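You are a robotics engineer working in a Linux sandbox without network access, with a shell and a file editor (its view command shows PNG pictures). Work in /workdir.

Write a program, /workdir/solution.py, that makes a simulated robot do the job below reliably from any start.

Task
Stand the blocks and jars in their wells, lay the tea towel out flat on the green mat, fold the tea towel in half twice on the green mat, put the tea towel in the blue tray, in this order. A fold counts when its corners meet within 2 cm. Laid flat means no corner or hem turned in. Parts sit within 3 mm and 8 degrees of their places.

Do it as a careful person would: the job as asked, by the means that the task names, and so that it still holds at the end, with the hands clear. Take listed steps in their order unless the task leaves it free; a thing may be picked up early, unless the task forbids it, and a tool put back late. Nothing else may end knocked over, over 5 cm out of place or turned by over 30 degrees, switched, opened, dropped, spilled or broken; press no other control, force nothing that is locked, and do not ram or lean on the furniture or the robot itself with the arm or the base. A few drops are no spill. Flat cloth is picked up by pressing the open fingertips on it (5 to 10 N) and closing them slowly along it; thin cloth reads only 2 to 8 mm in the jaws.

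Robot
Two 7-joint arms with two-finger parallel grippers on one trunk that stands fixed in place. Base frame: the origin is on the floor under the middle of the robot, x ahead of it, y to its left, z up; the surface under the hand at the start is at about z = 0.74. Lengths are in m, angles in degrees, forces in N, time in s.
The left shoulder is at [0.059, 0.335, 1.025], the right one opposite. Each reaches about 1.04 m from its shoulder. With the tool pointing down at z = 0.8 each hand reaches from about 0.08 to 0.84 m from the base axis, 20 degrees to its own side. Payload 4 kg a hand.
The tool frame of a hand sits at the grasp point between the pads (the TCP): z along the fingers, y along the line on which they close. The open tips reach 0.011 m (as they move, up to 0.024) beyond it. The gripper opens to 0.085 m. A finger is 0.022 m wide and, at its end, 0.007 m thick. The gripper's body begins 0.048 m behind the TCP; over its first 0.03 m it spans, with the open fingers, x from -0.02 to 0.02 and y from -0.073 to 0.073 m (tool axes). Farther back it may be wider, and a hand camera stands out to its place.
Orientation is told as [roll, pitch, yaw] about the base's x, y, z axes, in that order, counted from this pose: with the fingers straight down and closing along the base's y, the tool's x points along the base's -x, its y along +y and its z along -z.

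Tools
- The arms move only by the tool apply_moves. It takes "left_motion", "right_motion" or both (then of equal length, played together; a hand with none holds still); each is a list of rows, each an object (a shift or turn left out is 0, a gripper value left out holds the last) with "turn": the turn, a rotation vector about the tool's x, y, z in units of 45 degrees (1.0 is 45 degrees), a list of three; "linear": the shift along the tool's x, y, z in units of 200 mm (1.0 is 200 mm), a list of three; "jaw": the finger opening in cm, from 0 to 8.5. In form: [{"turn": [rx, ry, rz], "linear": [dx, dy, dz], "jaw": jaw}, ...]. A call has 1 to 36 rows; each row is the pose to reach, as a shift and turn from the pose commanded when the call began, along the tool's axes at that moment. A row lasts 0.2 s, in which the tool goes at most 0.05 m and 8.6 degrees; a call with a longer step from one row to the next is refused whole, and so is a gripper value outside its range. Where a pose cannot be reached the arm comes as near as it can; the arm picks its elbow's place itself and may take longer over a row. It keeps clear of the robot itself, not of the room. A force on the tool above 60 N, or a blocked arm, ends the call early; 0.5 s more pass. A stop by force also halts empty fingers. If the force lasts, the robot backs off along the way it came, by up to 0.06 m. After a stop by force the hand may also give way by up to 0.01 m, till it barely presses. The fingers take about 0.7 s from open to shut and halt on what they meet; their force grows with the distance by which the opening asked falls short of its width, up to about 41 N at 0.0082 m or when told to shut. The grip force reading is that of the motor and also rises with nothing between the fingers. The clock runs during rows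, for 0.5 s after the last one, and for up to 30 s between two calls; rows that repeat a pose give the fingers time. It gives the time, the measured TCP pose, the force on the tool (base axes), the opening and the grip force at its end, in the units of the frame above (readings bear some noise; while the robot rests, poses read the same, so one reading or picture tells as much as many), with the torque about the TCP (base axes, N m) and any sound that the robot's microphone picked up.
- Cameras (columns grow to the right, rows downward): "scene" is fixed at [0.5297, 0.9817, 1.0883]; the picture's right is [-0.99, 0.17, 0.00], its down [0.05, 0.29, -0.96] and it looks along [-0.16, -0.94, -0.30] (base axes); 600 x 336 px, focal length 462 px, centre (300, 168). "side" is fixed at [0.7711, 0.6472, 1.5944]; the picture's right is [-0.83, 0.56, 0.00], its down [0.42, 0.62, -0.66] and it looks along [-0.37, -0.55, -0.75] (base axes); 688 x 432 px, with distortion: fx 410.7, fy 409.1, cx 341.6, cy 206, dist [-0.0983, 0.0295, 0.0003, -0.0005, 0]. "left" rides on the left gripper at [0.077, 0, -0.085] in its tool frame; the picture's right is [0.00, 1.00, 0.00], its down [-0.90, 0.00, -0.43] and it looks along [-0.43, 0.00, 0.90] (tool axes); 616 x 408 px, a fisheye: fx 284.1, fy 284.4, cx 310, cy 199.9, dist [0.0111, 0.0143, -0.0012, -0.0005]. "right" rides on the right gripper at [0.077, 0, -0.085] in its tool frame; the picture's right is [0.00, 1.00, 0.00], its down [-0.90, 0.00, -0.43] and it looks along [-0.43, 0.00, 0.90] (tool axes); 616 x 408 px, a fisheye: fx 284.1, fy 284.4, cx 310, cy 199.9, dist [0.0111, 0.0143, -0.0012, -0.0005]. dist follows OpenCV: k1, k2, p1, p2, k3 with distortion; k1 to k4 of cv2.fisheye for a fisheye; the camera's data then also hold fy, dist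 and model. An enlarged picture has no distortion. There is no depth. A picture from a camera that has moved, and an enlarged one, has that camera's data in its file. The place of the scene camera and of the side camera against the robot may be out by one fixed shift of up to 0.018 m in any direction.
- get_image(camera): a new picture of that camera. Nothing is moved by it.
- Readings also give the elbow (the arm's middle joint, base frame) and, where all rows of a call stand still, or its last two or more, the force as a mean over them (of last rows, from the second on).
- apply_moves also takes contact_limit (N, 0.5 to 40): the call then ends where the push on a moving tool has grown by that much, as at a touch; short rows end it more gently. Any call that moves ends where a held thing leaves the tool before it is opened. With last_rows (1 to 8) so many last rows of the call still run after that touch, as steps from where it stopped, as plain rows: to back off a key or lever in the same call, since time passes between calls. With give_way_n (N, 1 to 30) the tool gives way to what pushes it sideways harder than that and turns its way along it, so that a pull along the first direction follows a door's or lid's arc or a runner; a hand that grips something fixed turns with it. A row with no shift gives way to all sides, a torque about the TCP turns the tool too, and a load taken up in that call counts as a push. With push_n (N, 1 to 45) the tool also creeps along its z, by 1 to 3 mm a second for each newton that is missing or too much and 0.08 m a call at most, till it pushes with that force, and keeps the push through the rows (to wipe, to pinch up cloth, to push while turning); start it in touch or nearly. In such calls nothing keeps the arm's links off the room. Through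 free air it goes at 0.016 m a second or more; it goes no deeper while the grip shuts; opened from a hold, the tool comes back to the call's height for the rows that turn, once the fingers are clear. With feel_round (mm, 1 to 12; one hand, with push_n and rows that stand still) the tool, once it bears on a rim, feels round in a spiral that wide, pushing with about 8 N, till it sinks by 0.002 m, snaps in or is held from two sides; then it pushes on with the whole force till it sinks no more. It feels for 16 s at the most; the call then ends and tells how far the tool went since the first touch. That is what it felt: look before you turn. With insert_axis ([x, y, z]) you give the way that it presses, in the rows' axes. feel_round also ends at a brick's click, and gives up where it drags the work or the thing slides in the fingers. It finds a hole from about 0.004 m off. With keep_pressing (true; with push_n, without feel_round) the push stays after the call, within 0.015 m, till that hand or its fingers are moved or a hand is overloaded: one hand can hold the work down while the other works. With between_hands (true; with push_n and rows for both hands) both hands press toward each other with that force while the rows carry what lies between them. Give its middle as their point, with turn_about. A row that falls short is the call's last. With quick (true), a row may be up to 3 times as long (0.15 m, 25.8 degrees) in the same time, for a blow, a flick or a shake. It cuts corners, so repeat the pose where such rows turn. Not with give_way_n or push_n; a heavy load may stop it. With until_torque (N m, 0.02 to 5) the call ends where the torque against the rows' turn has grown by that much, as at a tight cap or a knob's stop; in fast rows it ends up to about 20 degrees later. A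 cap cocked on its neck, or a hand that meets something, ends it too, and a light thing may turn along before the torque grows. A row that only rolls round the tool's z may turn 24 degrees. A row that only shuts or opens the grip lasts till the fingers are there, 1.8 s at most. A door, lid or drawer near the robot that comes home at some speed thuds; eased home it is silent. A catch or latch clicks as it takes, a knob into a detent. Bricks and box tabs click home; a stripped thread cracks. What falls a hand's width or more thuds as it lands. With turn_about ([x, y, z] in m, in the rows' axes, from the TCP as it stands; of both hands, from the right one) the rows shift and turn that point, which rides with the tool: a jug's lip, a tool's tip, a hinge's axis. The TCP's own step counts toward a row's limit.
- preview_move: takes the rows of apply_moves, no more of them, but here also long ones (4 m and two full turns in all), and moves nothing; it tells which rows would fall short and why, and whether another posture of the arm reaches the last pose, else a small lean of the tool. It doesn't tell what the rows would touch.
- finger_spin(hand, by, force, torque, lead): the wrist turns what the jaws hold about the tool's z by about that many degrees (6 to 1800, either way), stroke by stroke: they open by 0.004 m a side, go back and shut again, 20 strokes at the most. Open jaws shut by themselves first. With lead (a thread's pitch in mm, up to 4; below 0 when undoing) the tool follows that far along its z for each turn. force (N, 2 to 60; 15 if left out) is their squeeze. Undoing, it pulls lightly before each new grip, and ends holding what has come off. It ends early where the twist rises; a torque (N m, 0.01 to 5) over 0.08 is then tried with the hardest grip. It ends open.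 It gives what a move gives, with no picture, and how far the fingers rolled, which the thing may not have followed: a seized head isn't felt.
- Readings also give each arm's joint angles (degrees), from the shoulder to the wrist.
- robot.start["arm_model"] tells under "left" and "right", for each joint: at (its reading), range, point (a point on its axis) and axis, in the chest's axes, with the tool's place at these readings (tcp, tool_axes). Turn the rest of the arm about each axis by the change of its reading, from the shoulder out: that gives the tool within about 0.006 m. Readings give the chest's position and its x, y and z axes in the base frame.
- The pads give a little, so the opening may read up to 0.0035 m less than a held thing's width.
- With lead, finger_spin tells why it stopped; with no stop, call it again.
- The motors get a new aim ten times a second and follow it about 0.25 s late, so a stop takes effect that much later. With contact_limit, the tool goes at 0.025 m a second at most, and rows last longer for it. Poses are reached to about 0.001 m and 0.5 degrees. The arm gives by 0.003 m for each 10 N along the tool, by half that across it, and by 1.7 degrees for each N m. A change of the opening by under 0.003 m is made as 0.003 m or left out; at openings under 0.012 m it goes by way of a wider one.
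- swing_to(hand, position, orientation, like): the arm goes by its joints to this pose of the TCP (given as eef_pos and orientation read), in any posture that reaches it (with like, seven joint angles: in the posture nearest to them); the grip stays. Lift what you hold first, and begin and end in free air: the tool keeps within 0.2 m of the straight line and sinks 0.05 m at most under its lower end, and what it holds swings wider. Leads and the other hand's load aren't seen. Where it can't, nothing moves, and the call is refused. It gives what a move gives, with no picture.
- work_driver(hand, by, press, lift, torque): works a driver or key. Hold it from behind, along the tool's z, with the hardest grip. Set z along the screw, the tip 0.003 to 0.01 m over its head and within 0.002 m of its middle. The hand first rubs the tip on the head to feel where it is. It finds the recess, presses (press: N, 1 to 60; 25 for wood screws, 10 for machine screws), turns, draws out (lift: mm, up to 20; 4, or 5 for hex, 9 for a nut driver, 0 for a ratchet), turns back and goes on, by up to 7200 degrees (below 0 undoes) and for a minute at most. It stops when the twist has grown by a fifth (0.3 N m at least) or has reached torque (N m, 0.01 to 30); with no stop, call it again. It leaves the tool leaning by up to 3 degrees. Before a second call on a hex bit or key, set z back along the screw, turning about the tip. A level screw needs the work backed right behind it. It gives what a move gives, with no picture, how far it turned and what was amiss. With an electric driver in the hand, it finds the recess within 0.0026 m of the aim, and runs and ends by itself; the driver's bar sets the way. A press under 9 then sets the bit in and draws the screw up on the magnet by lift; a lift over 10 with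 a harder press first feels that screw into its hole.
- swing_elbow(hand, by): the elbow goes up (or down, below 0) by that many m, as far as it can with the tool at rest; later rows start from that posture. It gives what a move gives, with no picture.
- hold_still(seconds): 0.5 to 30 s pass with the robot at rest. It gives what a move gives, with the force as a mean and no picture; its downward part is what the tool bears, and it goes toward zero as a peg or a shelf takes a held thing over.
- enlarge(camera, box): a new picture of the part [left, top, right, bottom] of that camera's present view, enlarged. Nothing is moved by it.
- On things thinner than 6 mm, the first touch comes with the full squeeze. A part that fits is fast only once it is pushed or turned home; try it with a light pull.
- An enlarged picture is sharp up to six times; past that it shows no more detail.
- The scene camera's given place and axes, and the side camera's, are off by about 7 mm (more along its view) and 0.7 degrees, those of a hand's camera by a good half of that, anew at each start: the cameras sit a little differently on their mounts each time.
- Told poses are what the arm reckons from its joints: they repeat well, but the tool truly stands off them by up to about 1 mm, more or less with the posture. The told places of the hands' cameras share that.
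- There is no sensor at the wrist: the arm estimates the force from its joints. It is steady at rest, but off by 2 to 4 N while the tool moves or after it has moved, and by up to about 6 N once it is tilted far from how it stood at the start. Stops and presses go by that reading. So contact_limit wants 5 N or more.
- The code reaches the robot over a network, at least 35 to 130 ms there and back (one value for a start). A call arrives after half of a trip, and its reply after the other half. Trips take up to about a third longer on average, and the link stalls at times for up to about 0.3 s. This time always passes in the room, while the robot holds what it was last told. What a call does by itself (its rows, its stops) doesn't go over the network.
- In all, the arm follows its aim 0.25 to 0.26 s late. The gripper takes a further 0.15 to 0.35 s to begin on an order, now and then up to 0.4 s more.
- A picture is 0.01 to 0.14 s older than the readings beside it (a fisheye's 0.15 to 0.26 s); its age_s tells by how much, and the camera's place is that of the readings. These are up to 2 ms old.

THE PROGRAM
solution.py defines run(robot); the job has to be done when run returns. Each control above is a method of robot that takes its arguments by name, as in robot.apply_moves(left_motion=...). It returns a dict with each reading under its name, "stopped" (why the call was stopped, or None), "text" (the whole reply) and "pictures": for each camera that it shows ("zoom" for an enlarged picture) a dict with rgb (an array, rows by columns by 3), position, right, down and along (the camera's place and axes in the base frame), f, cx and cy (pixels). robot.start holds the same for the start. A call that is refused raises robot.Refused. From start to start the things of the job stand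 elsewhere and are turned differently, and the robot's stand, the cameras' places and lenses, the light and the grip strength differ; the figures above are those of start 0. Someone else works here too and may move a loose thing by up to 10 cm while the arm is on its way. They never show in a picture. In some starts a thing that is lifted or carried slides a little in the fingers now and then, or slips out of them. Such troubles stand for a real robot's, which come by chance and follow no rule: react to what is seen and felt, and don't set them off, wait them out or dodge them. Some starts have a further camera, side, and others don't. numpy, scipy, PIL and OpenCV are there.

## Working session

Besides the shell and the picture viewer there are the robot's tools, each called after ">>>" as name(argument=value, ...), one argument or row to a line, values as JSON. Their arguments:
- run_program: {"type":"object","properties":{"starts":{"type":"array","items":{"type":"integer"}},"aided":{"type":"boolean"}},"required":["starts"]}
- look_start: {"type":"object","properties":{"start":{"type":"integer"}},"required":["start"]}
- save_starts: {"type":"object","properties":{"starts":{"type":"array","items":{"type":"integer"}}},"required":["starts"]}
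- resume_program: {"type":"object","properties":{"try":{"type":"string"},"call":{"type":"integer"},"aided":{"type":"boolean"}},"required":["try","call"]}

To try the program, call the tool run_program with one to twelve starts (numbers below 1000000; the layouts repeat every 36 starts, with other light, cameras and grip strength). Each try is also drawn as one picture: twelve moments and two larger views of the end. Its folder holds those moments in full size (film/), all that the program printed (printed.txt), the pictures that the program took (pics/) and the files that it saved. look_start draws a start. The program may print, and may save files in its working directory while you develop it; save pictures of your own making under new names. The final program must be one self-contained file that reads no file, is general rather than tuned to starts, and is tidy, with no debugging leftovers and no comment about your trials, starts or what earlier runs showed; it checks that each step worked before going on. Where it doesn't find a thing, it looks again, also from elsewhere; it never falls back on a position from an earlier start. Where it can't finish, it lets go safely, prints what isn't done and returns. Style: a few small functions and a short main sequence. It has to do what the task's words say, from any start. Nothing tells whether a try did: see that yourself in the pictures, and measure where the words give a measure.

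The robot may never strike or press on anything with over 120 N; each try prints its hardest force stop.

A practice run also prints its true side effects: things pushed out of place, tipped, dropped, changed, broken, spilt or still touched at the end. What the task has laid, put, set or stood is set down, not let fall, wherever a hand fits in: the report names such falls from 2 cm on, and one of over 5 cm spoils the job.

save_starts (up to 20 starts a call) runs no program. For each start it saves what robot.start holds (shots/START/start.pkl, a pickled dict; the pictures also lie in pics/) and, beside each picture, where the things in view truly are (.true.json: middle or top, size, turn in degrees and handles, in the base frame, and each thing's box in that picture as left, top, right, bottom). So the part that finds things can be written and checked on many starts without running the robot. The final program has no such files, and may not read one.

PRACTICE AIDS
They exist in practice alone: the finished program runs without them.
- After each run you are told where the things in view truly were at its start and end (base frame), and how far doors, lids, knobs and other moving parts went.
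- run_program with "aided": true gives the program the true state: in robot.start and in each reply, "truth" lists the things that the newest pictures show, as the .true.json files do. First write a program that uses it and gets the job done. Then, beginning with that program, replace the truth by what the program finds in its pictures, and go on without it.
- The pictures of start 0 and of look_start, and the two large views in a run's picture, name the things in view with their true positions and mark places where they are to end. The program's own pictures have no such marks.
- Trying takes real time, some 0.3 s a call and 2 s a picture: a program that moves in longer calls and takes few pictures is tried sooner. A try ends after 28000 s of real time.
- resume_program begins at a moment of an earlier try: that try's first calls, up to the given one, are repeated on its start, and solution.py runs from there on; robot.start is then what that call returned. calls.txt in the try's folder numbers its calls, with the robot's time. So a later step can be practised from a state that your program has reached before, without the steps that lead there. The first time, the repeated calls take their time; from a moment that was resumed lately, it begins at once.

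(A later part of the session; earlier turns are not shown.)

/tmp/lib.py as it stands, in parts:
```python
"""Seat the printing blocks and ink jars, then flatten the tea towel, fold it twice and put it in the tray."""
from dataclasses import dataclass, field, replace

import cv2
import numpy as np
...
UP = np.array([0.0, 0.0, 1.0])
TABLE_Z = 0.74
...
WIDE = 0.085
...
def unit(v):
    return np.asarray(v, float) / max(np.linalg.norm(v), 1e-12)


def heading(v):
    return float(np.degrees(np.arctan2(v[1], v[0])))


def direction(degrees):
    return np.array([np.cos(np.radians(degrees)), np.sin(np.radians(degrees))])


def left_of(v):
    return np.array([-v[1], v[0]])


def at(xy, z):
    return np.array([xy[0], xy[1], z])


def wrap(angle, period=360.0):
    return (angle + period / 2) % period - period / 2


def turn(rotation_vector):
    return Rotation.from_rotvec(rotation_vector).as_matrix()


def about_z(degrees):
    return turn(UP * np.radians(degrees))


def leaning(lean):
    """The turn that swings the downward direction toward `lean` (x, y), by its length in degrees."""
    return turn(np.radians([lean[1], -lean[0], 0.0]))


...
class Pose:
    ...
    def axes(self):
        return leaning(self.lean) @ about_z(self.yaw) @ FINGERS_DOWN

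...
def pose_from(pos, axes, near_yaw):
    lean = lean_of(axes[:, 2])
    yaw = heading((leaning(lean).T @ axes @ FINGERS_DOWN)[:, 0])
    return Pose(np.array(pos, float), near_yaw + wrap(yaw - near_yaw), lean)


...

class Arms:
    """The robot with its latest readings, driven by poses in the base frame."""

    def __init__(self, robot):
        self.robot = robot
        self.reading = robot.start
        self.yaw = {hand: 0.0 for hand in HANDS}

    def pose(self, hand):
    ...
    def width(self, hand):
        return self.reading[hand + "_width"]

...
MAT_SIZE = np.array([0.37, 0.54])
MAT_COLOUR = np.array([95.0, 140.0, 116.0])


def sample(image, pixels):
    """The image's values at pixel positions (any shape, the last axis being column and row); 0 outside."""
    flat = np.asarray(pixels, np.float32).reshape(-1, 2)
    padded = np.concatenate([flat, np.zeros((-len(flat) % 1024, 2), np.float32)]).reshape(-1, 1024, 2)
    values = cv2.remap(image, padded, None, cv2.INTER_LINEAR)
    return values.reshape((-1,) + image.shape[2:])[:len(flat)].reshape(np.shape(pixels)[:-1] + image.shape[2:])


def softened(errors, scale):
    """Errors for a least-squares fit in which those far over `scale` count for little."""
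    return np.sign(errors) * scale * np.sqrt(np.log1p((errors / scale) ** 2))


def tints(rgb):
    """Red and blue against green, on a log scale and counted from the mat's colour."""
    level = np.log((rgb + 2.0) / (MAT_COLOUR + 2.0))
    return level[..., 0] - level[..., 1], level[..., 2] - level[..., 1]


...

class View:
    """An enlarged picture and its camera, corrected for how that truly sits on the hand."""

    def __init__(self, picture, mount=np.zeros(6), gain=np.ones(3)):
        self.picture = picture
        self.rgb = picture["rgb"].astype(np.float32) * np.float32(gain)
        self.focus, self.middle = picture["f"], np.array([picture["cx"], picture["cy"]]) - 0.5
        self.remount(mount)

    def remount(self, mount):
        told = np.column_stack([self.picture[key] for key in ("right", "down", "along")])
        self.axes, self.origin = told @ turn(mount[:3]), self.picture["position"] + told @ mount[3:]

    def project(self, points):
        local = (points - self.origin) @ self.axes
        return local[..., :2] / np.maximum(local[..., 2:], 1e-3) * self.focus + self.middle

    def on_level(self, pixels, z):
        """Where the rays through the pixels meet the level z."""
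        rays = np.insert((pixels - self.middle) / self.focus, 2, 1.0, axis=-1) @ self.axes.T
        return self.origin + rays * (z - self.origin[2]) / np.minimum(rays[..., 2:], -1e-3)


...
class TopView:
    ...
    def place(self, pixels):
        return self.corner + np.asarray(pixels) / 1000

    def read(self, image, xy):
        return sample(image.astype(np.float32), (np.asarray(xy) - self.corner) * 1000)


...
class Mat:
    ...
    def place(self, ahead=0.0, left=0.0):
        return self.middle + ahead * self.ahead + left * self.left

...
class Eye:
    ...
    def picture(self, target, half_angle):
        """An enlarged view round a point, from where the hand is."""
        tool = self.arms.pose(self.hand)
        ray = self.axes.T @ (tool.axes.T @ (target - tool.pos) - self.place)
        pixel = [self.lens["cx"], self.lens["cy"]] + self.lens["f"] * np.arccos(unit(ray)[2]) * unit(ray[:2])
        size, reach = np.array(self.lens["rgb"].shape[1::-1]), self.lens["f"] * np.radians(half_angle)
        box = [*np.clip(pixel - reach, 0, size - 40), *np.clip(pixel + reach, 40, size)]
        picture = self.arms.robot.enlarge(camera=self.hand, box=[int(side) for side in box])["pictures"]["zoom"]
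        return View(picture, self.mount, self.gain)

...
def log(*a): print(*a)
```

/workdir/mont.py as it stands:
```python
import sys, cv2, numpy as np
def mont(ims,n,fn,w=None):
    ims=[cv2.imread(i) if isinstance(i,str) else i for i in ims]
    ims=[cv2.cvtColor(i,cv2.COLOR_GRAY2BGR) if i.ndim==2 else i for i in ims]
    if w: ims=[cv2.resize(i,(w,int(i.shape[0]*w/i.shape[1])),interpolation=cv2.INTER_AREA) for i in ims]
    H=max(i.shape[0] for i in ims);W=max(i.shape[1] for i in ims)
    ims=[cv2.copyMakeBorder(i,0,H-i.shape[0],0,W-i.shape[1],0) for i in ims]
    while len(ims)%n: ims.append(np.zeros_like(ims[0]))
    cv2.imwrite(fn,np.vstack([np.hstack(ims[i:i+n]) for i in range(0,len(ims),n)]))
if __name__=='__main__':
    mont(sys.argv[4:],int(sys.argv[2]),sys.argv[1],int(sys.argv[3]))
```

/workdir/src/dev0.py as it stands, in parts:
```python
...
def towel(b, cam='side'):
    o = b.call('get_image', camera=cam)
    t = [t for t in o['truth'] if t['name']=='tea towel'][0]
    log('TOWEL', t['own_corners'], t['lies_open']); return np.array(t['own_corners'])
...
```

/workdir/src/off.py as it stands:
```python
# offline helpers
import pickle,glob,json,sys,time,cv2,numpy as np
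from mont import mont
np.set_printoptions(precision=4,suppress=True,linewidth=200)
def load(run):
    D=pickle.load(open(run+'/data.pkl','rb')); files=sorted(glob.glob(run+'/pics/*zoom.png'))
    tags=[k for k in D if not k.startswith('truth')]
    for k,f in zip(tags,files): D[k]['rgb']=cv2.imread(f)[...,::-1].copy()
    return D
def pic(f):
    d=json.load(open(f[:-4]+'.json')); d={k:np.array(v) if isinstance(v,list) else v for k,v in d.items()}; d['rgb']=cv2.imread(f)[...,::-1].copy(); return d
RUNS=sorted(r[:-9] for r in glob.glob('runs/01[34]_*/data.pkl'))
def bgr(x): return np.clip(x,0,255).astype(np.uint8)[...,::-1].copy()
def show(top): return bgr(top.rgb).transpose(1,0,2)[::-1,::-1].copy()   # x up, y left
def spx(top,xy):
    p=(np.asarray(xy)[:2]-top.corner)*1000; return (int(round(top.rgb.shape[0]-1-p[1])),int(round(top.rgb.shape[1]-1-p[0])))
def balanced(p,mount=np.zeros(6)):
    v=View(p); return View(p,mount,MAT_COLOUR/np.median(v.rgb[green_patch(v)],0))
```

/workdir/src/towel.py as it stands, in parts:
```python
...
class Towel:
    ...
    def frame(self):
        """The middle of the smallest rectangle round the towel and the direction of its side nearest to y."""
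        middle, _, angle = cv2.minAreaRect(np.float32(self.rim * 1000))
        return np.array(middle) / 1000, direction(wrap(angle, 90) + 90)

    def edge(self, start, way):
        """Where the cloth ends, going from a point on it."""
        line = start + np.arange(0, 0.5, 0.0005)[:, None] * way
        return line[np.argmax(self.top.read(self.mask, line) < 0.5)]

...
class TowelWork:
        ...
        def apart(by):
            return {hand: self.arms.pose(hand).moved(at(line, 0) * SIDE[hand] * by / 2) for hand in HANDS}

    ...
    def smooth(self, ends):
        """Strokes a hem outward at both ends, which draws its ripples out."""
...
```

View /workdir/v/m.png

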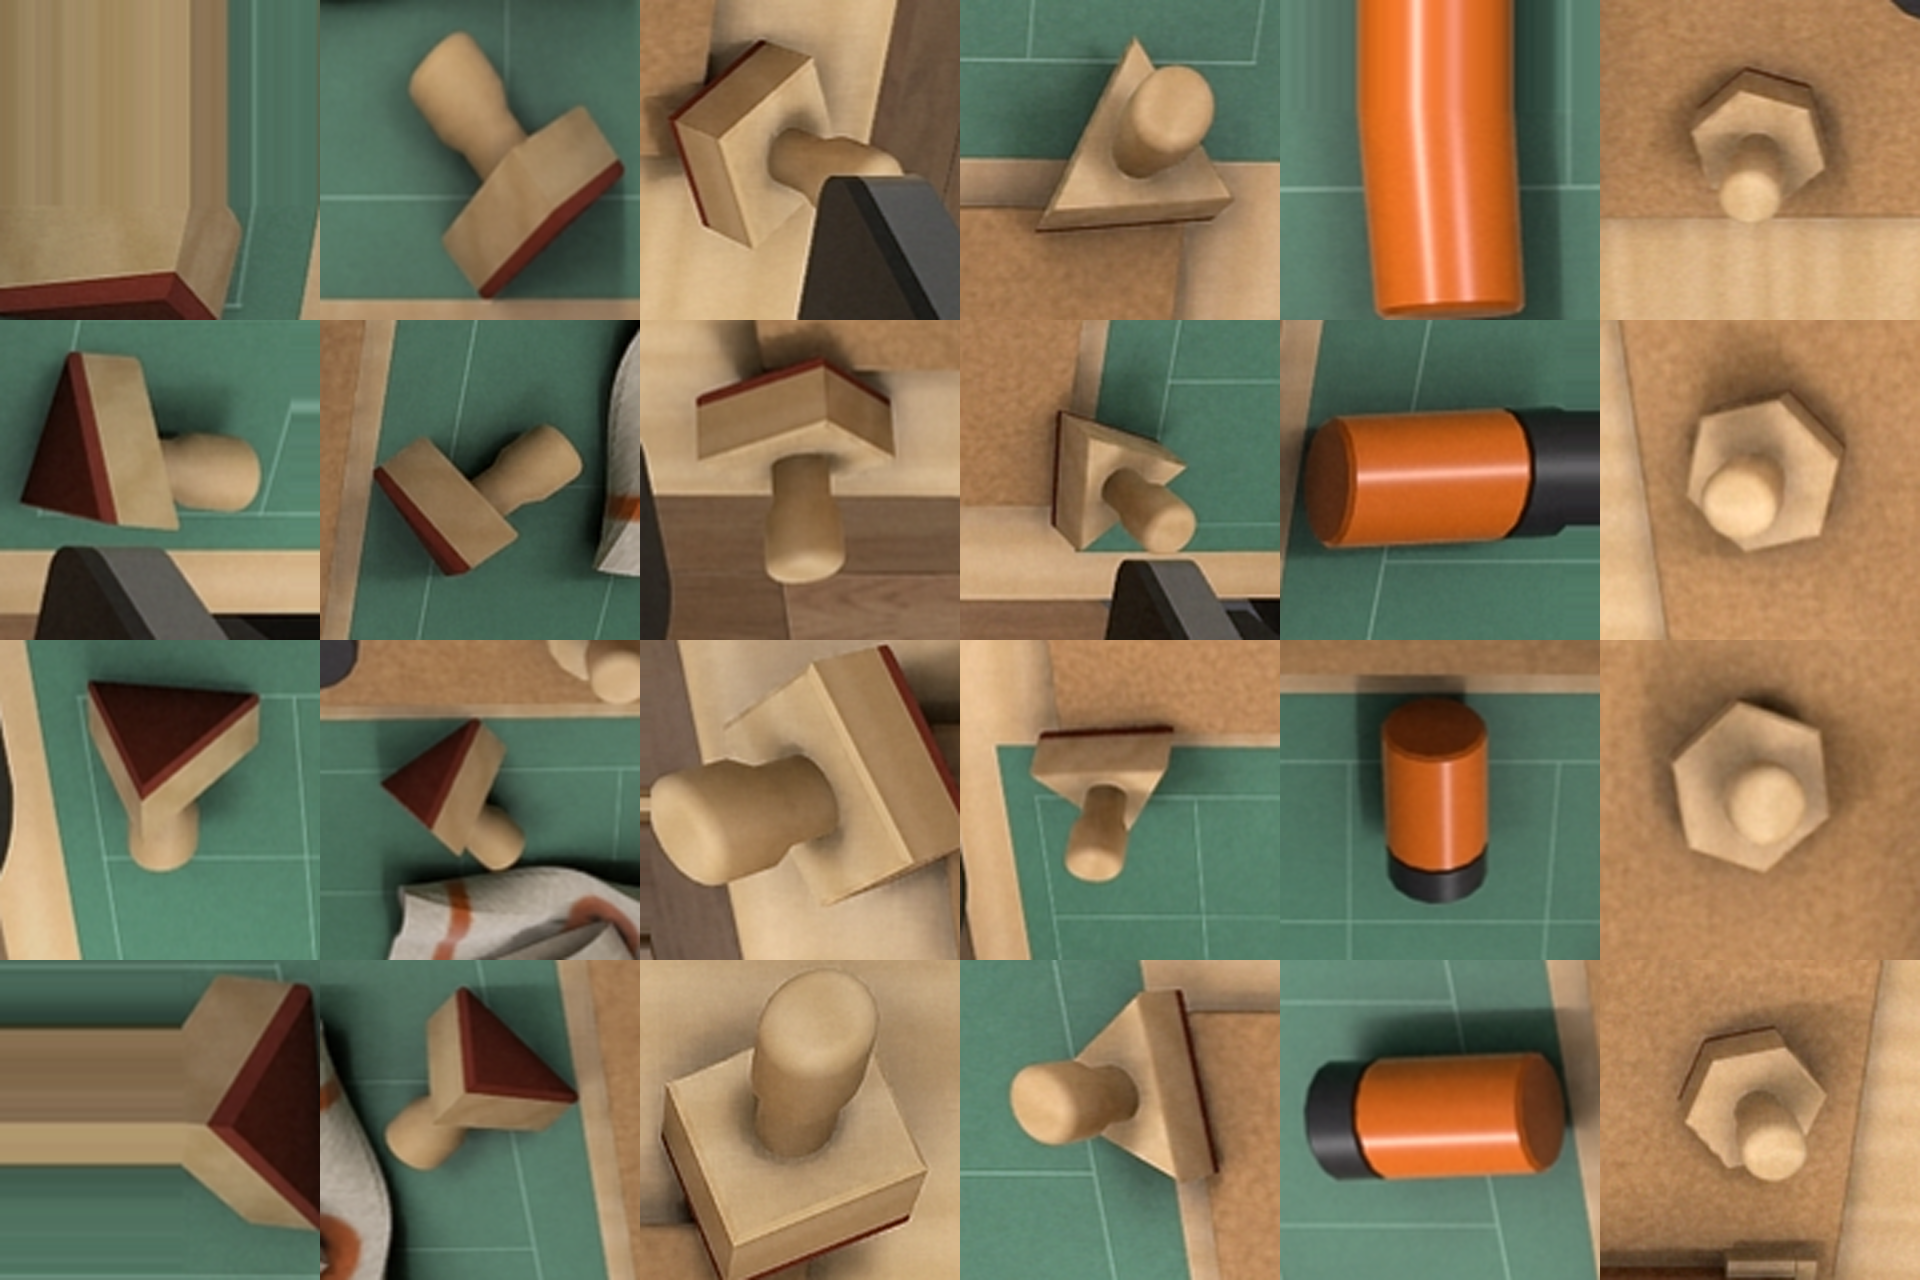

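```bash
cd /workdir && cat > src/seeing.py <<'E'


# ---------------------------------------------------------------- seeing the parts

BASE_HEIGHT, HEAD_HEIGHT, HEAD_RADIUS, JAR_RADIUS, JAR_HEIGHT = 0.014, 0.033, 0.007, 0.012, 0.042
KNOB = ((0.005, 0.016), (0.005, 0.024), (0.007, 0.030), (0.007, 0.0365), (0.0063, 0.0385), (0.0045, 0.0397), (0, 0.04))
HOLDER_SIZE, HOLDER_TOP = np.array([0.15, 0.16]), 0.767
BOARD_SIZE, BOARD_TOP, BOARD_OFFSET = np.array([0.345, 0.19]), 0.749, np.array([-0.085, 0.0])
PLAY = 0.0008


def regular(sides, inradius):
    """A regular polygon with one side square to -x, counter-clockwise."""
    angles = 180 + (np.arange(sides) + 0.5) * 360 / sides
    return direction(angles).T * inradius / np.cos(np.pi / sides)


def oblong(length, width):
    return regular(4, 0.5) * [length, width]


def rim_edges(polygon, z, facing, spacing=0.004):
    """Samples along a level polygon: point, tangent and the normals of the two faces that meet there."""
    for a, b in zip(polygon, np.roll(polygon, -1, axis=0)):
        count, along = max(1, round(np.linalg.norm(b - a) / spacing)), unit(b - a)
        wall = at(-left_of(along), 0)
        for share in (np.arange(count) + 0.5) / count:
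            yield at(a + (b - a) * share, z), at(along, 0), wall, facing * UP if facing else wall


def corner_edges(polygon, heights):
    for before, corner, after in zip(np.roll(polygon, 1, axis=0), polygon, np.roll(polygon, -1, axis=0)):
        for z in heights:
            yield at(corner, z), UP, at(-left_of(unit(corner - before)), 0), at(-left_of(unit(after - corner)), 0)


def turned_surface(profile):
    """Samples of a surface of revolution. They have no tangent and count where they are seen edge-on."""
    for a, b in zip(np.array(profile), np.array(profile[1:])):
        (radius, z), (outward, upward) = (a + b) / 2, -left_of(unit(b - a))
        for radial in direction(np.arange(0, 360, 20)).T:
            yield at(radius * radial, z), np.zeros(3), at(outward * radial, upward), at(outward * radial, upward)


class Model:
    """The edges that a thing shows, as samples in its own frame."""

    def __init__(self, *edges):
        samples = np.array([edge for group in edges for edge in group])
        self.points, self.tangents, self.normals = samples[:, 0], samples[:, 1], samples[:, 2:]
        self.smooth = ~self.tangents.any(1)

    def sighted(self, view, turns, places):
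        """For many poses at once, the samples that the view shows: pose, sample, pixel and the edge's normal."""
        rays = np.einsum("mji,mj->mi", turns, view.origin - places)[:, None] - self.points
        facing = np.einsum("mni,nki->mnk", rays, self.normals).max(2) / np.linalg.norm(rays[:, :1], axis=2)
        pose, index = np.nonzero(np.where(self.smooth, np.abs(facing) < 0.17, facing > 0.05))
        across = np.where(self.smooth[index, None], self.normals[index, 0], np.cross(self.tangents[index], rays[pose, index]))
        pixels = view.project(np.einsum("kij,kj->ki", turns[pose], self.points[index]) + places[pose])
        normals = np.einsum("kij,kj->ki", turns[pose], across) @ view.axes[:, :2]
        shown = sample(view.clear, pixels) > 0.5
        normals /= 1e-12 + np.linalg.norm(normals, axis=1, keepdims=True)
        return pose[shown], index[shown], pixels[shown], normals[shown]

    def support(self, views, turns, places, blur):
        """How well, from 0 to 1, the views' edges bear out each of many poses."""
        total, count = np.zeros(len(places)), np.full(len(places), 10.0)
        for view in views:
            pose, _, pixels, normals = self.sighted(view, turns, places)
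            total += np.bincount(pose, (sample(view.edges(blur), pixels) * doubled(normals)).sum(1), len(places))
            count += np.bincount(pose, minlength=len(places))
        return total / count

    def matches(self, view, axes, place, reach):
        """Samples with the picture's strongest edge within `reach` pixels across: point, pixel, normal, weight."""
        _, index, pixels, normals = self.sighted(view, axes[None], place[None])
        steps = np.linspace(-reach, reach, 21)
        slopes = sample(view.slopes, pixels[:, None] + steps[:, None] * normals[:, None]).reshape(-1, 21, 2, 3)
        strength = np.linalg.norm(np.einsum("nsdc,nd->nsc", slopes, normals), axis=2)
        peaks = (strength[:, 1:-1] >= strength[:, :-2]) & (strength[:, 1:-1] > strength[:, 2:])
        best = 1 + np.argmax(peaks * np.sqrt(strength[:, 1:-1]) * (1 - 0.6 * (steps[1:-1] / reach) ** 2), axis=1)
        rows = np.arange(len(best))
        before, top, after = (strength[rows, best + k] for k in (-1, 0, 1))
        offset = steps[best] + reach / 20 * np.clip((after - before) / np.maximum(2 * top - before - after, 1e-9), -1, 1)
        weight = peaks.any(1) * top ** 2 / (EDGE_FLOOR ** 2 + (slopes[rows, best] ** 2).sum((1, 2)))
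        return self.points[index], pixels + offset[:, None] * normals, normals, weight

    def misfits(self, views, axes, place, reach):
        """A function that gives, for a pose near this one, the distances in pixels to the matching edges."""
        found = [self.matches(view, axes, place, reach * view.pixels_at(place)) for view in views]
        return lambda axes, place: np.concatenate([
            weight * softened(((view.project(points @ axes.T + place) - pixels) * normals).sum(1), 0.2 * reach * view.pixels_at(place))
            for view, (points, pixels, normals, weight) in zip(views, found)])


@dataclass
class Kind:
    """A kind of part: its foot, the turn after which it looks the same, and its wells in the holder's frame."""
    name: str
    foot: np.ndarray
    period: float
    wells: tuple

    def __post_init__(self):
        self.is_jar = len(self.wells) > 1
        if self.is_jar:
            self.model = Model(rim_edges(self.foot, 0, -1), rim_edges(self.foot, 0.033, 0),
                               rim_edges(self.foot * 0.96, JAR_HEIGHT, 1),
                               turned_surface([(JAR_RADIUS, z) for z in np.linspace(0, 0.033, 6)]))
        else:
            walls = corner_edges(self.foot, (0.005, 0.01)) if self.period > 30 else turned_surface(
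                [(0.017, z) for z in (0.002, 0.008, BASE_HEIGHT)])
            self.model = Model(rim_edges(self.foot, 0.001, -1), rim_edges(self.foot, BASE_HEIGHT, 1), walls,
                               turned_surface(KNOB))


KINDS = (Kind("oblong block", oblong(0.042, 0.020), 180, ((-0.042, -0.052),)),
         Kind("square block", regular(4, 0.015), 90, ((-0.048, 0.0),)),
         Kind("round block", regular(16, 0.0167), 22.5, ((-0.048, 0.052),)),
         Kind("six-sided block", regular(6, 0.016), 60, ((0.002, -0.008),)),
         Kind("three-sided block", regular(3, 0.0115), 120, ((-0.0035, 0.045),)),
         Kind("ink jar", regular(12, JAR_RADIUS), 30, ((0.05, 0.03), (0.05, -0.035))))
JAR = KINDS[-1]


def well_rim(kind, well):
    walls = -np.array([left_of(unit(b - a)) for a, b in zip(kind.foot, np.roll(kind.foot, -1, axis=0))])
    both = walls + np.roll(walls, 1, axis=0)
    return kind.foot + well + 2 * PLAY * both / (both ** 2).sum(1, keepdims=True)


def holder_model(wells):
    return Model(rim_edges(oblong(*HOLDER_SIZE), 0, 1, 0.008), *(rim_edges(well_rim(kind, well)[::-1], 0, 1)
                                                                 for kind, well in wells))


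WELLS = [(kind, well) for kind in KINDS for well in kind.wells]


@dataclass
class Thing:
    """A part, or the holder, as it stands: `place` is the middle of a part's foot or of the holder's top."""
    model: Model
    axes: np.ndarray
    place: np.ndarray
    kind: Kind = None

    @property
    def tilt(self):
        return np.degrees(np.arccos(np.clip(self.axes[2, 2], -1, 1)))

    def point(self, local):
        return self.place + np.asarray(local) @ self.axes.T

    def changed(self, change):
        return replace(self, axes=turn(change[3:]) @ self.axes, place=self.place + change[:3])

    def score(self, views):
        return self.model.support(views, self.axes[None], self.place[None], 0.6)[0]

    def fitted(self, views, leeway, reaches=(0.003, 0.002, 0.001, 0.001)):
        """The pose, within the leeway of three shifts and three turns, at which the edges fit the views best."""
        leeway, change = np.array(leeway), np.zeros(6)
        for reach in reaches:
            now = self.changed(change)
            misfits = self.model.misfits(views, now.axes, now.place, reach)

            def errors(change):
                now = self.changed(change)
                return np.concatenate([misfits(now.axes, now.place), change / leeway])
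            change = least_squares(errors, change, x_scale=np.minimum(leeway, [0.001] * 3 + [0.05] * 3), max_nfev=8).x
        return self.changed(change)


LOOSE = (0.004, 0.004, 0.004, 0.3, 0.3, 0.3)
SLIDING = (0.004, 0.004, 0.0002, 0.002, 0.002, 0.3)


def ground(holder, points):
    """The height of the table, the board or the holder under the points."""
    local = ((points - holder.place) @ holder.axes)[..., :2]
    return np.select([(np.abs(local) < HOLDER_SIZE / 2).all(-1), (np.abs(local - BOARD_OFFSET) < BOARD_SIZE / 2).all(-1)],
                     [HOLDER_TOP, BOARD_TOP], TABLE_Z)


def peaks_in(values, grid, apart, count):
    """The grid points of the highest values that lie some way apart."""
    values, grid = values.ravel().copy(), grid.reshape(-1, 3)
    for _ in range(count):
        best = grid[np.argmax(values)]
        yield best, values.max()
        values[np.linalg.norm(grid - best, axis=1) < apart] = -np.inf


def seeds(views, middle, size):
    """Likely places of the blocks' heads, which look round from all sides, and of the jars' orange bodies."""
    sides = [np.arange(-side / 2, side / 2, 0.002) for side in size]
    grid = np.stack(np.meshgrid(*sides, np.arange(0.007, 0.052, 0.004)), -1) + at(middle, TABLE_Z)
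    roundness, colour, count = np.zeros((3,) + grid.shape[:-1])
    for view in views:
        pixels, radius = view.project(grid), HEAD_RADIUS * view.pixels_at(grid)
        shown, radii = sample(view.clear, pixels), np.geomspace(*np.percentile(radius, [2, 98]), 5)
        nearest = np.abs(radius[..., None] - radii).argmin(-1)
        for i, ring in enumerate(radii):
            roundness += shown * (nearest == i) * sample(view.rings(ring), pixels)
        orange = tints(view.rgb)[0] - tints(view.rgb)[1] > 1.55
        colour += shown * sample(cv2.GaussianBlur(np.float32(orange), (0, 0), 0.7 * radii[2]), pixels)
        count += shown
    count = np.maximum(count, 0.7 * len(views))
    return list(peaks_in(roundness / count, grid, 0.015, 9)), list(peaks_in(colour / count, grid, 0.03, 3))


def trial_turns(period):
    """Turns that cover the ways in which a part with this period may stand or lie."""
    leans = [tilt * direction(way) for tilt in (0, 12, 24, 36, 50, 65, 78, 90, 102)
             for way in np.linspace(0, 360, max(1, round(28 * np.sin(np.radians(tilt)))), endpoint=False)]
    spins = np.array([about_z(spin) for spin in (np.arange(0, period, 12) if period > 30 else [0])])
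    return np.concatenate([leaning(lean) @ spins for lean in leans])


def best_pose(kind, seed, views, holder):
    """The pose of a part of this kind, with its head or its body near the seed, that the views bear out best."""
    random, pivot = np.random.default_rng(0), UP * (0.016 if kind.is_jar else HEAD_HEIGHT)
    turns = trial_turns(kind.period)
    middles = np.tile(seed, (len(turns), 1))
    for spread, keep, brood in ((1.0, 12, 20), (0.6, 6, 25), (0.3, 3, 30), (0.0, 1, 1)):
        points = np.einsum("mij,nj->mni", turns, kind.model.points[::3] - pivot) + middles[:, None]
        gaps = (points[..., 2] - ground(holder, points)).min(1)
        if kind.is_jar and spread == 1:
            middles, gaps = middles - gaps[:, None] * UP, 0 * gaps
        near = np.argsort(np.abs(gaps))[:max(40, (np.abs(gaps) < 0.006).sum())]
        turns, middles = turns[near], middles[near]
        scores = kind.model.support(views, turns, middles - turns @ pivot, 1.0 + 1.5 * spread) - 15 * np.abs(gaps[near])
        best = np.repeat(np.argsort(-scores)[:keep], brood)
        noise = random.normal(size=(len(best), 6)) * spread * (np.arange(len(best)) % brood > 0)[:, None]
        turns, middles = turn(0.09 * noise[:, :3]) @ turns[best], middles[best] + 0.0015 * noise[:, 3:]
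    return Thing(kind.model, turns[0], middles[0] - turns[0] @ pivot, kind).fitted(views, LOOSE, (0.002, 0.001))


def parts_in(views, holder, middle, size, kinds):
    """The parts of the given kinds (a kind may be listed twice) that the views show in a region, the surest first."""
    heads, bodies = seeds(views, middle, size)
    found = [best_pose(kind, seed, views, holder) for kind in {kind.name: kind for kind in kinds}.values()
             for seed, strength in (bodies if kind.is_jar else heads) if strength > (0.25 if kind.is_jar else 0.1)]
    parts, wanted = [], [kind.name for kind in kinds]
    for part in sorted(found, key=lambda part: -part.score(views)):
        free = all(np.linalg.norm(part.point(0.012 * UP) - other.point(0.012 * UP)) > 0.018 for other in parts)
        if part.kind.name in wanted and free and part.score(views) > 0.2:
            wanted.remove(part.kind.name)
            parts.append(part)
    return parts
E
python3 - <<'E'
p='/workdir/src/vision.py'; s=open(p).read()
s=s.replace('''class View:
    """An enlarged picture and its camera, corrected for how that truly sits on the hand."""

    def __init__(self, picture, mount=np.zeros(6), gain=np.ones(3)):
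        self.picture = picture
        self.rgb = picture["rgb"].astype(np.float32) * np.float32(gain)
        self.focus, self.middle = picture["f"], np.array([picture["cx"], picture["cy"]]) - 0.5
        self.remount(mount)
''','''def doubled(vectors):
    """Vectors with twice their angle and the square of their length, so that opposite ones agree."""
    x, y = np.moveaxis(vectors, -1, 0)
    return np.stack([x * x - y * y, 2 * x * y], -1)


class View:
    """An enlarged picture and its camera, corrected for how that truly sits on the hand."""

    def __init__(self, picture, mount=np.zeros(6), gain=np.ones(3), fingers=()):
        self.picture = picture
        self.rgb = picture["rgb"].astype(np.float32) * np.float32(gain)
        self.focus, self.middle = picture["f"], np.array([picture["cx"], picture["cy"]]) - 0.5
        self.remount(mount)
        self.clear = np.pad(np.ones(np.array(self.rgb.shape[:2]) - 8, np.float32), 4)
        for corners in fingers:
            cv2.fillConvexPoly(self.clear, cv2.convexHull(np.int32(self.project(corners).clip(-5000, 5000))), 0.0)
        level = np.log(cv2.GaussianBlur(self.rgb, (0, 0), 1.0) + 8.0)
        self.slopes = np.dstack(np.gradient(level, axis=(1, 0)))
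        self.fields = {}

    def edges(self, blur):
        """The picture's edges as doubled normals, all of about the same strength, spread over some pixels."""
        if blur not in self.fields:
            slopes = np.stack([self.slopes[..., :3], self.slopes[..., 3:]], -1)
            power = (slopes ** 2).sum((2, 3))
            field = doubled(slopes).sum(2) / (EDGE_FLOOR ** 2 + 0.5 * (power + cv2.dilate(power, np.ones((3, 3)))))[..., None]
            self.fields[blur] = cv2.GaussianBlur(field, (0, 0), blur) * np.hypot(1, blur / 1.5)
        return self.fields[blur]

    def rings(self, radius):
        """For each pixel, how much of a circle of that radius round it is an edge."""
        span = np.arange(-int(radius) - 3, int(radius) + 4)
        offsets = np.dstack(np.meshgrid(span, span))
        distance = np.linalg.norm(offsets, axis=2, keepdims=True) + 1e-6
        ring = np.exp(-(distance - radius) ** 2)
        kernel = np.float32(doubled(offsets / distance) * ring / ring.sum())
        return sum(cv2.filter2D(self.edges(1.5)[..., k], -1, kernel[..., k]) for k in (0, 1))

    def pixels_at(self, points):
        """Pixels to the metre at the points' distance."""
        return self.focus / np.maximum((points - self.origin) @ self.axes[:, 2], 0.02)
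''')
s=s.replace('''MAT_COLOUR = np.array([95.0, 140.0, 116.0])
''','''MAT_COLOUR = np.array([95.0, 140.0, 116.0])
EDGE_FLOOR = 0.035
''')
s=s.replace('''    padded = np.concatenate([flat, np.zeros((-len(flat) % 1024, 2), np.float32)]).reshape(-1, 1024, 2)
''','''    padded = np.concatenate([flat, np.zeros((1024 - len(flat) % 1024, 2), np.float32)]).reshape(-1, 1024, 2)
''')
s=s.replace("return View(picture, self.mount, self.gain)","return View(picture, self.mount, self.gain, hand_boxes(tool, self.arms.width(self.hand))[:4])")
open(p,'w').write(s)
p='/workdir/src/core.py'; s=open(p).read()
s=s.replace('''class Arms:''','''def tip_reach(opening):
    """How far the fingertips reach beyond the tool's point."""
    return 0.025 - 0.014 * (opening / WIDE) ** 2.6


def hand_boxes(pose, opening):
    """The corners of boxes round the two pads, the two fingers, the gripper's body and its camera."""
    tip, half = tip_reach(opening), opening / 2
    spans = [((-0.0115, 0.0115), (side * half, side * (half + 0.008)), (tip - 0.04, tip)) for side in (1, -1)]
    spans += [((-0.013, 0.013), (side * half, side * (half + 0.022)), (tip - 0.07, tip - 0.022)) for side in (1, -1)]
    spans += [((-0.035, 0.035), (-0.06, 0.06), (-0.16, -0.05)), ((0.05, 0.105), (-0.03, 0.03), (-0.13, -0.07))]
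    return np.array([list(product(*span)) for span in spans]) @ pose.axes.T + pose.pos


class Arms:''')
s=s.replace("from dataclasses import dataclass, field, replace\n","from dataclasses import dataclass, field, replace\nfrom itertools import product\n")
open(p,'w').write(s)
E
cat > /workdir/lib.sh <<'E'
cd /workdir; cat src/core.py src/vision.py src/seeing.py $(ls src/parts.py 2>/dev/null) src/towel.py > /tmp/lib.py; echo "def log(*a): print(*a)" >> /tmp/lib.py; cat src/off.py >> /tmp/lib.py
cat >> /tmp/lib.py <<'F'
def draw(view,things,im=None,z=1):
    im=bgr(view.rgb) if im is None else im
    im[view.clear<0.5]//=2
    im=cv2.resize(im,None,fx=z,fy=z,interpolation=cv2.INTER_CUBIC)
    for t in things:
        _,_,px,n=t.model.sighted(view,t.axes[None],t.place[None])
        for p,q in zip((px+0.5)*z-0.5,n):
            d=left_of(q)*1.5*z**0.5; cv2.line(im,tuple(np.int32((p-d)*16).tolist()),tuple(np.int32((p+d)*16).tolist()),(255,0,0),1,cv2.LINE_AA,4)
    return im
def oview(d,C): return View(d,*C,hand_boxes(pose_from(d['tool'],d['axes'],0),WIDE)[:4])
F
E
cd /workdir; bash lib.sh; cat > /tmp/a.py <<'E'
import sys; sys.path[:0]=['/workdir','/tmp']
from lib import *
ims=[]
for r in RUNS[:4]:
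    D=load(r); C=pickle.load(open(r+'/cal.pkl','rb'))
    T=D['truth']; h=[t for t in T if 'holder' in t['name']]; 
    m=[t for t in T if 'green' in t['name']][0]['top']
    holder=Thing(holder_model(WELLS),np.eye(3),np.array([m[0]+0.095,m[1]+0.375,HOLDER_TOP]))
    V=[oview(D[k],C['L']) for k in ('B0','B1','B2','B3')]
    t=time.time(); hs,bs=seeds(V,holder.point([-0.16,0,0])[:2],(0.24,0.36)); print(r,time.time()-t,np.round([s for _,s in hs],2),np.round([s for _,s in bs],2))
    t=time.time(); P=parts_in(V,holder,holder.point([-0.16,0,0])[:2],(0.24,0.36),KINDS+(JAR,)); print(time.time()-t)
    for p in P:
        c=p.point(UP*0.02); q=min([t for t in T if 'centre' in t],key=lambda t:np.linalg.norm(t['centre']-c))
        print('  ',p.kind.name,q['name'],((c-q['centre'])*1000).round(1),round(p.tilt),q['tilt'],round(wrap(heading(p.axes[:,0])-q['yaw'],p.kind.period),1),round(p.score(V),2))
    ims+=[draw(V[k],P+[holder]) for k in (1,2)]
mont(ims[:6],3,'v/m.png')
E
python3 /tmp/a.py
```

```text
runs/013_start0 0.9020969867706299 [0.76 0.73 0.7  0.63 0.58 0.39 0.37 0.36 0.32] [0.57 0.53 0.31]
9.596060037612915
   ink jar ink jar [-1.4 -0.4  0.3] 1 0 12.3 0.56
   ink jar ink jar [-0.9 -0.2  0.3] 1 0 -11.6 0.54
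   oblong block oblong printing block [-1.3  0.3  1.8] 2 0 -90.0 0.51
   three-sided block three-sided printing block [-4.9 -4.   2.9] 1 0 -29.5 0.51
   six-sided block six-sided printing block [-1.7  0.   1.1] 1 0 -29.9 0.5
   round block round printing block [-1.   0.1  1.3] 3 0 -11.2 0.48
   square block square printing block [-1.9 -0.1  1.6] 0 0 0.5 0.48
runs/013_start1 0.8779358863830566 [0.6  0.6  0.58 0.38 0.3  0.28 0.27 0.26 0.25] [0.53 0.5  0.3 ]
9.004258394241333
   ink jar ink jar [ 0.1  0.2 -1.6] 2 0 11.0 0.54
   ink jar ink jar [-0.1  0.1 -2.4] 1 0 -11.8 0.53
   three-sided block three-sided printing block [-0.4  4.7  1.2] 0 0 -29.4 0.48
   round block round printing block [ 0.7 -0.5 -0.1] 2 0 -10.7 0.46
   oblong block oblong printing block [-0.6 -0.3  0.7] 3 0 89.4 0.43
   six-sided block six-sided printing block [ 0.2  0.8 -0.3] 21 22 27.6 0.38
runs/013_start4 0.8676693439483643 [0.71 0.68 0.67 0.57 0.52 0.31 0.31 0.3  0.29] [0.71 0.6  0.47]
8.967716217041016
   ink jar ink jar [-0.7  0.1 -1.2] 1 0 -0.6 0.56
   oblong block oblong printing block [-0.1 -0.2  0.2] 1 0 89.9 0.52
   round block round printing block [ 0.1 -0.2  0.4] 0 0 10.6 0.51
   six-sided block six-sided printing block [-0.4 -0.   0.6] 0 0 29.9 0.51
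   square block square printing block [-0.3 -0.5  1.8] 3 0 0.9 0.43
   three-sided block three-sided printing block [-7.1 -1.9  1. ] 7 0 -30.6 0.41
   ink jar ink jar [-0.7 -1.7 -1.7] 88 90 -3.3 0.35
runs/013_start5 0.8404335975646973 [0.66 0.55 0.55 0.52 0.36 0.3  0.29 0.28 0.27] [0.52 0.52 0.31]
8.635583400726318
   ink jar ink jar [ 0.6  0.1 -1. ] 2 0 3.5 0.53
   ink jar ink jar [ 0.8  0.1 -0.4] 1 0 -3.5 0.47
   oblong block oblong printing block [ 0.6 -0.2  2.5] 2 0 -89.4 0.46
   round block round printing block [-0.  -0.5  1.5] 2 0 5.6 0.42
   six-sided block six-sided printing block [ 0.5 -0.2  0.7] 1 0 -29.2 0.4
   three-sided block three-sided printing block [-0.1 -0.8 -4. ] 89 90 50.9 0.37
   square block square printing block [ 0.5 -0.1  0.6] 2 0 -0.0 0.35
```

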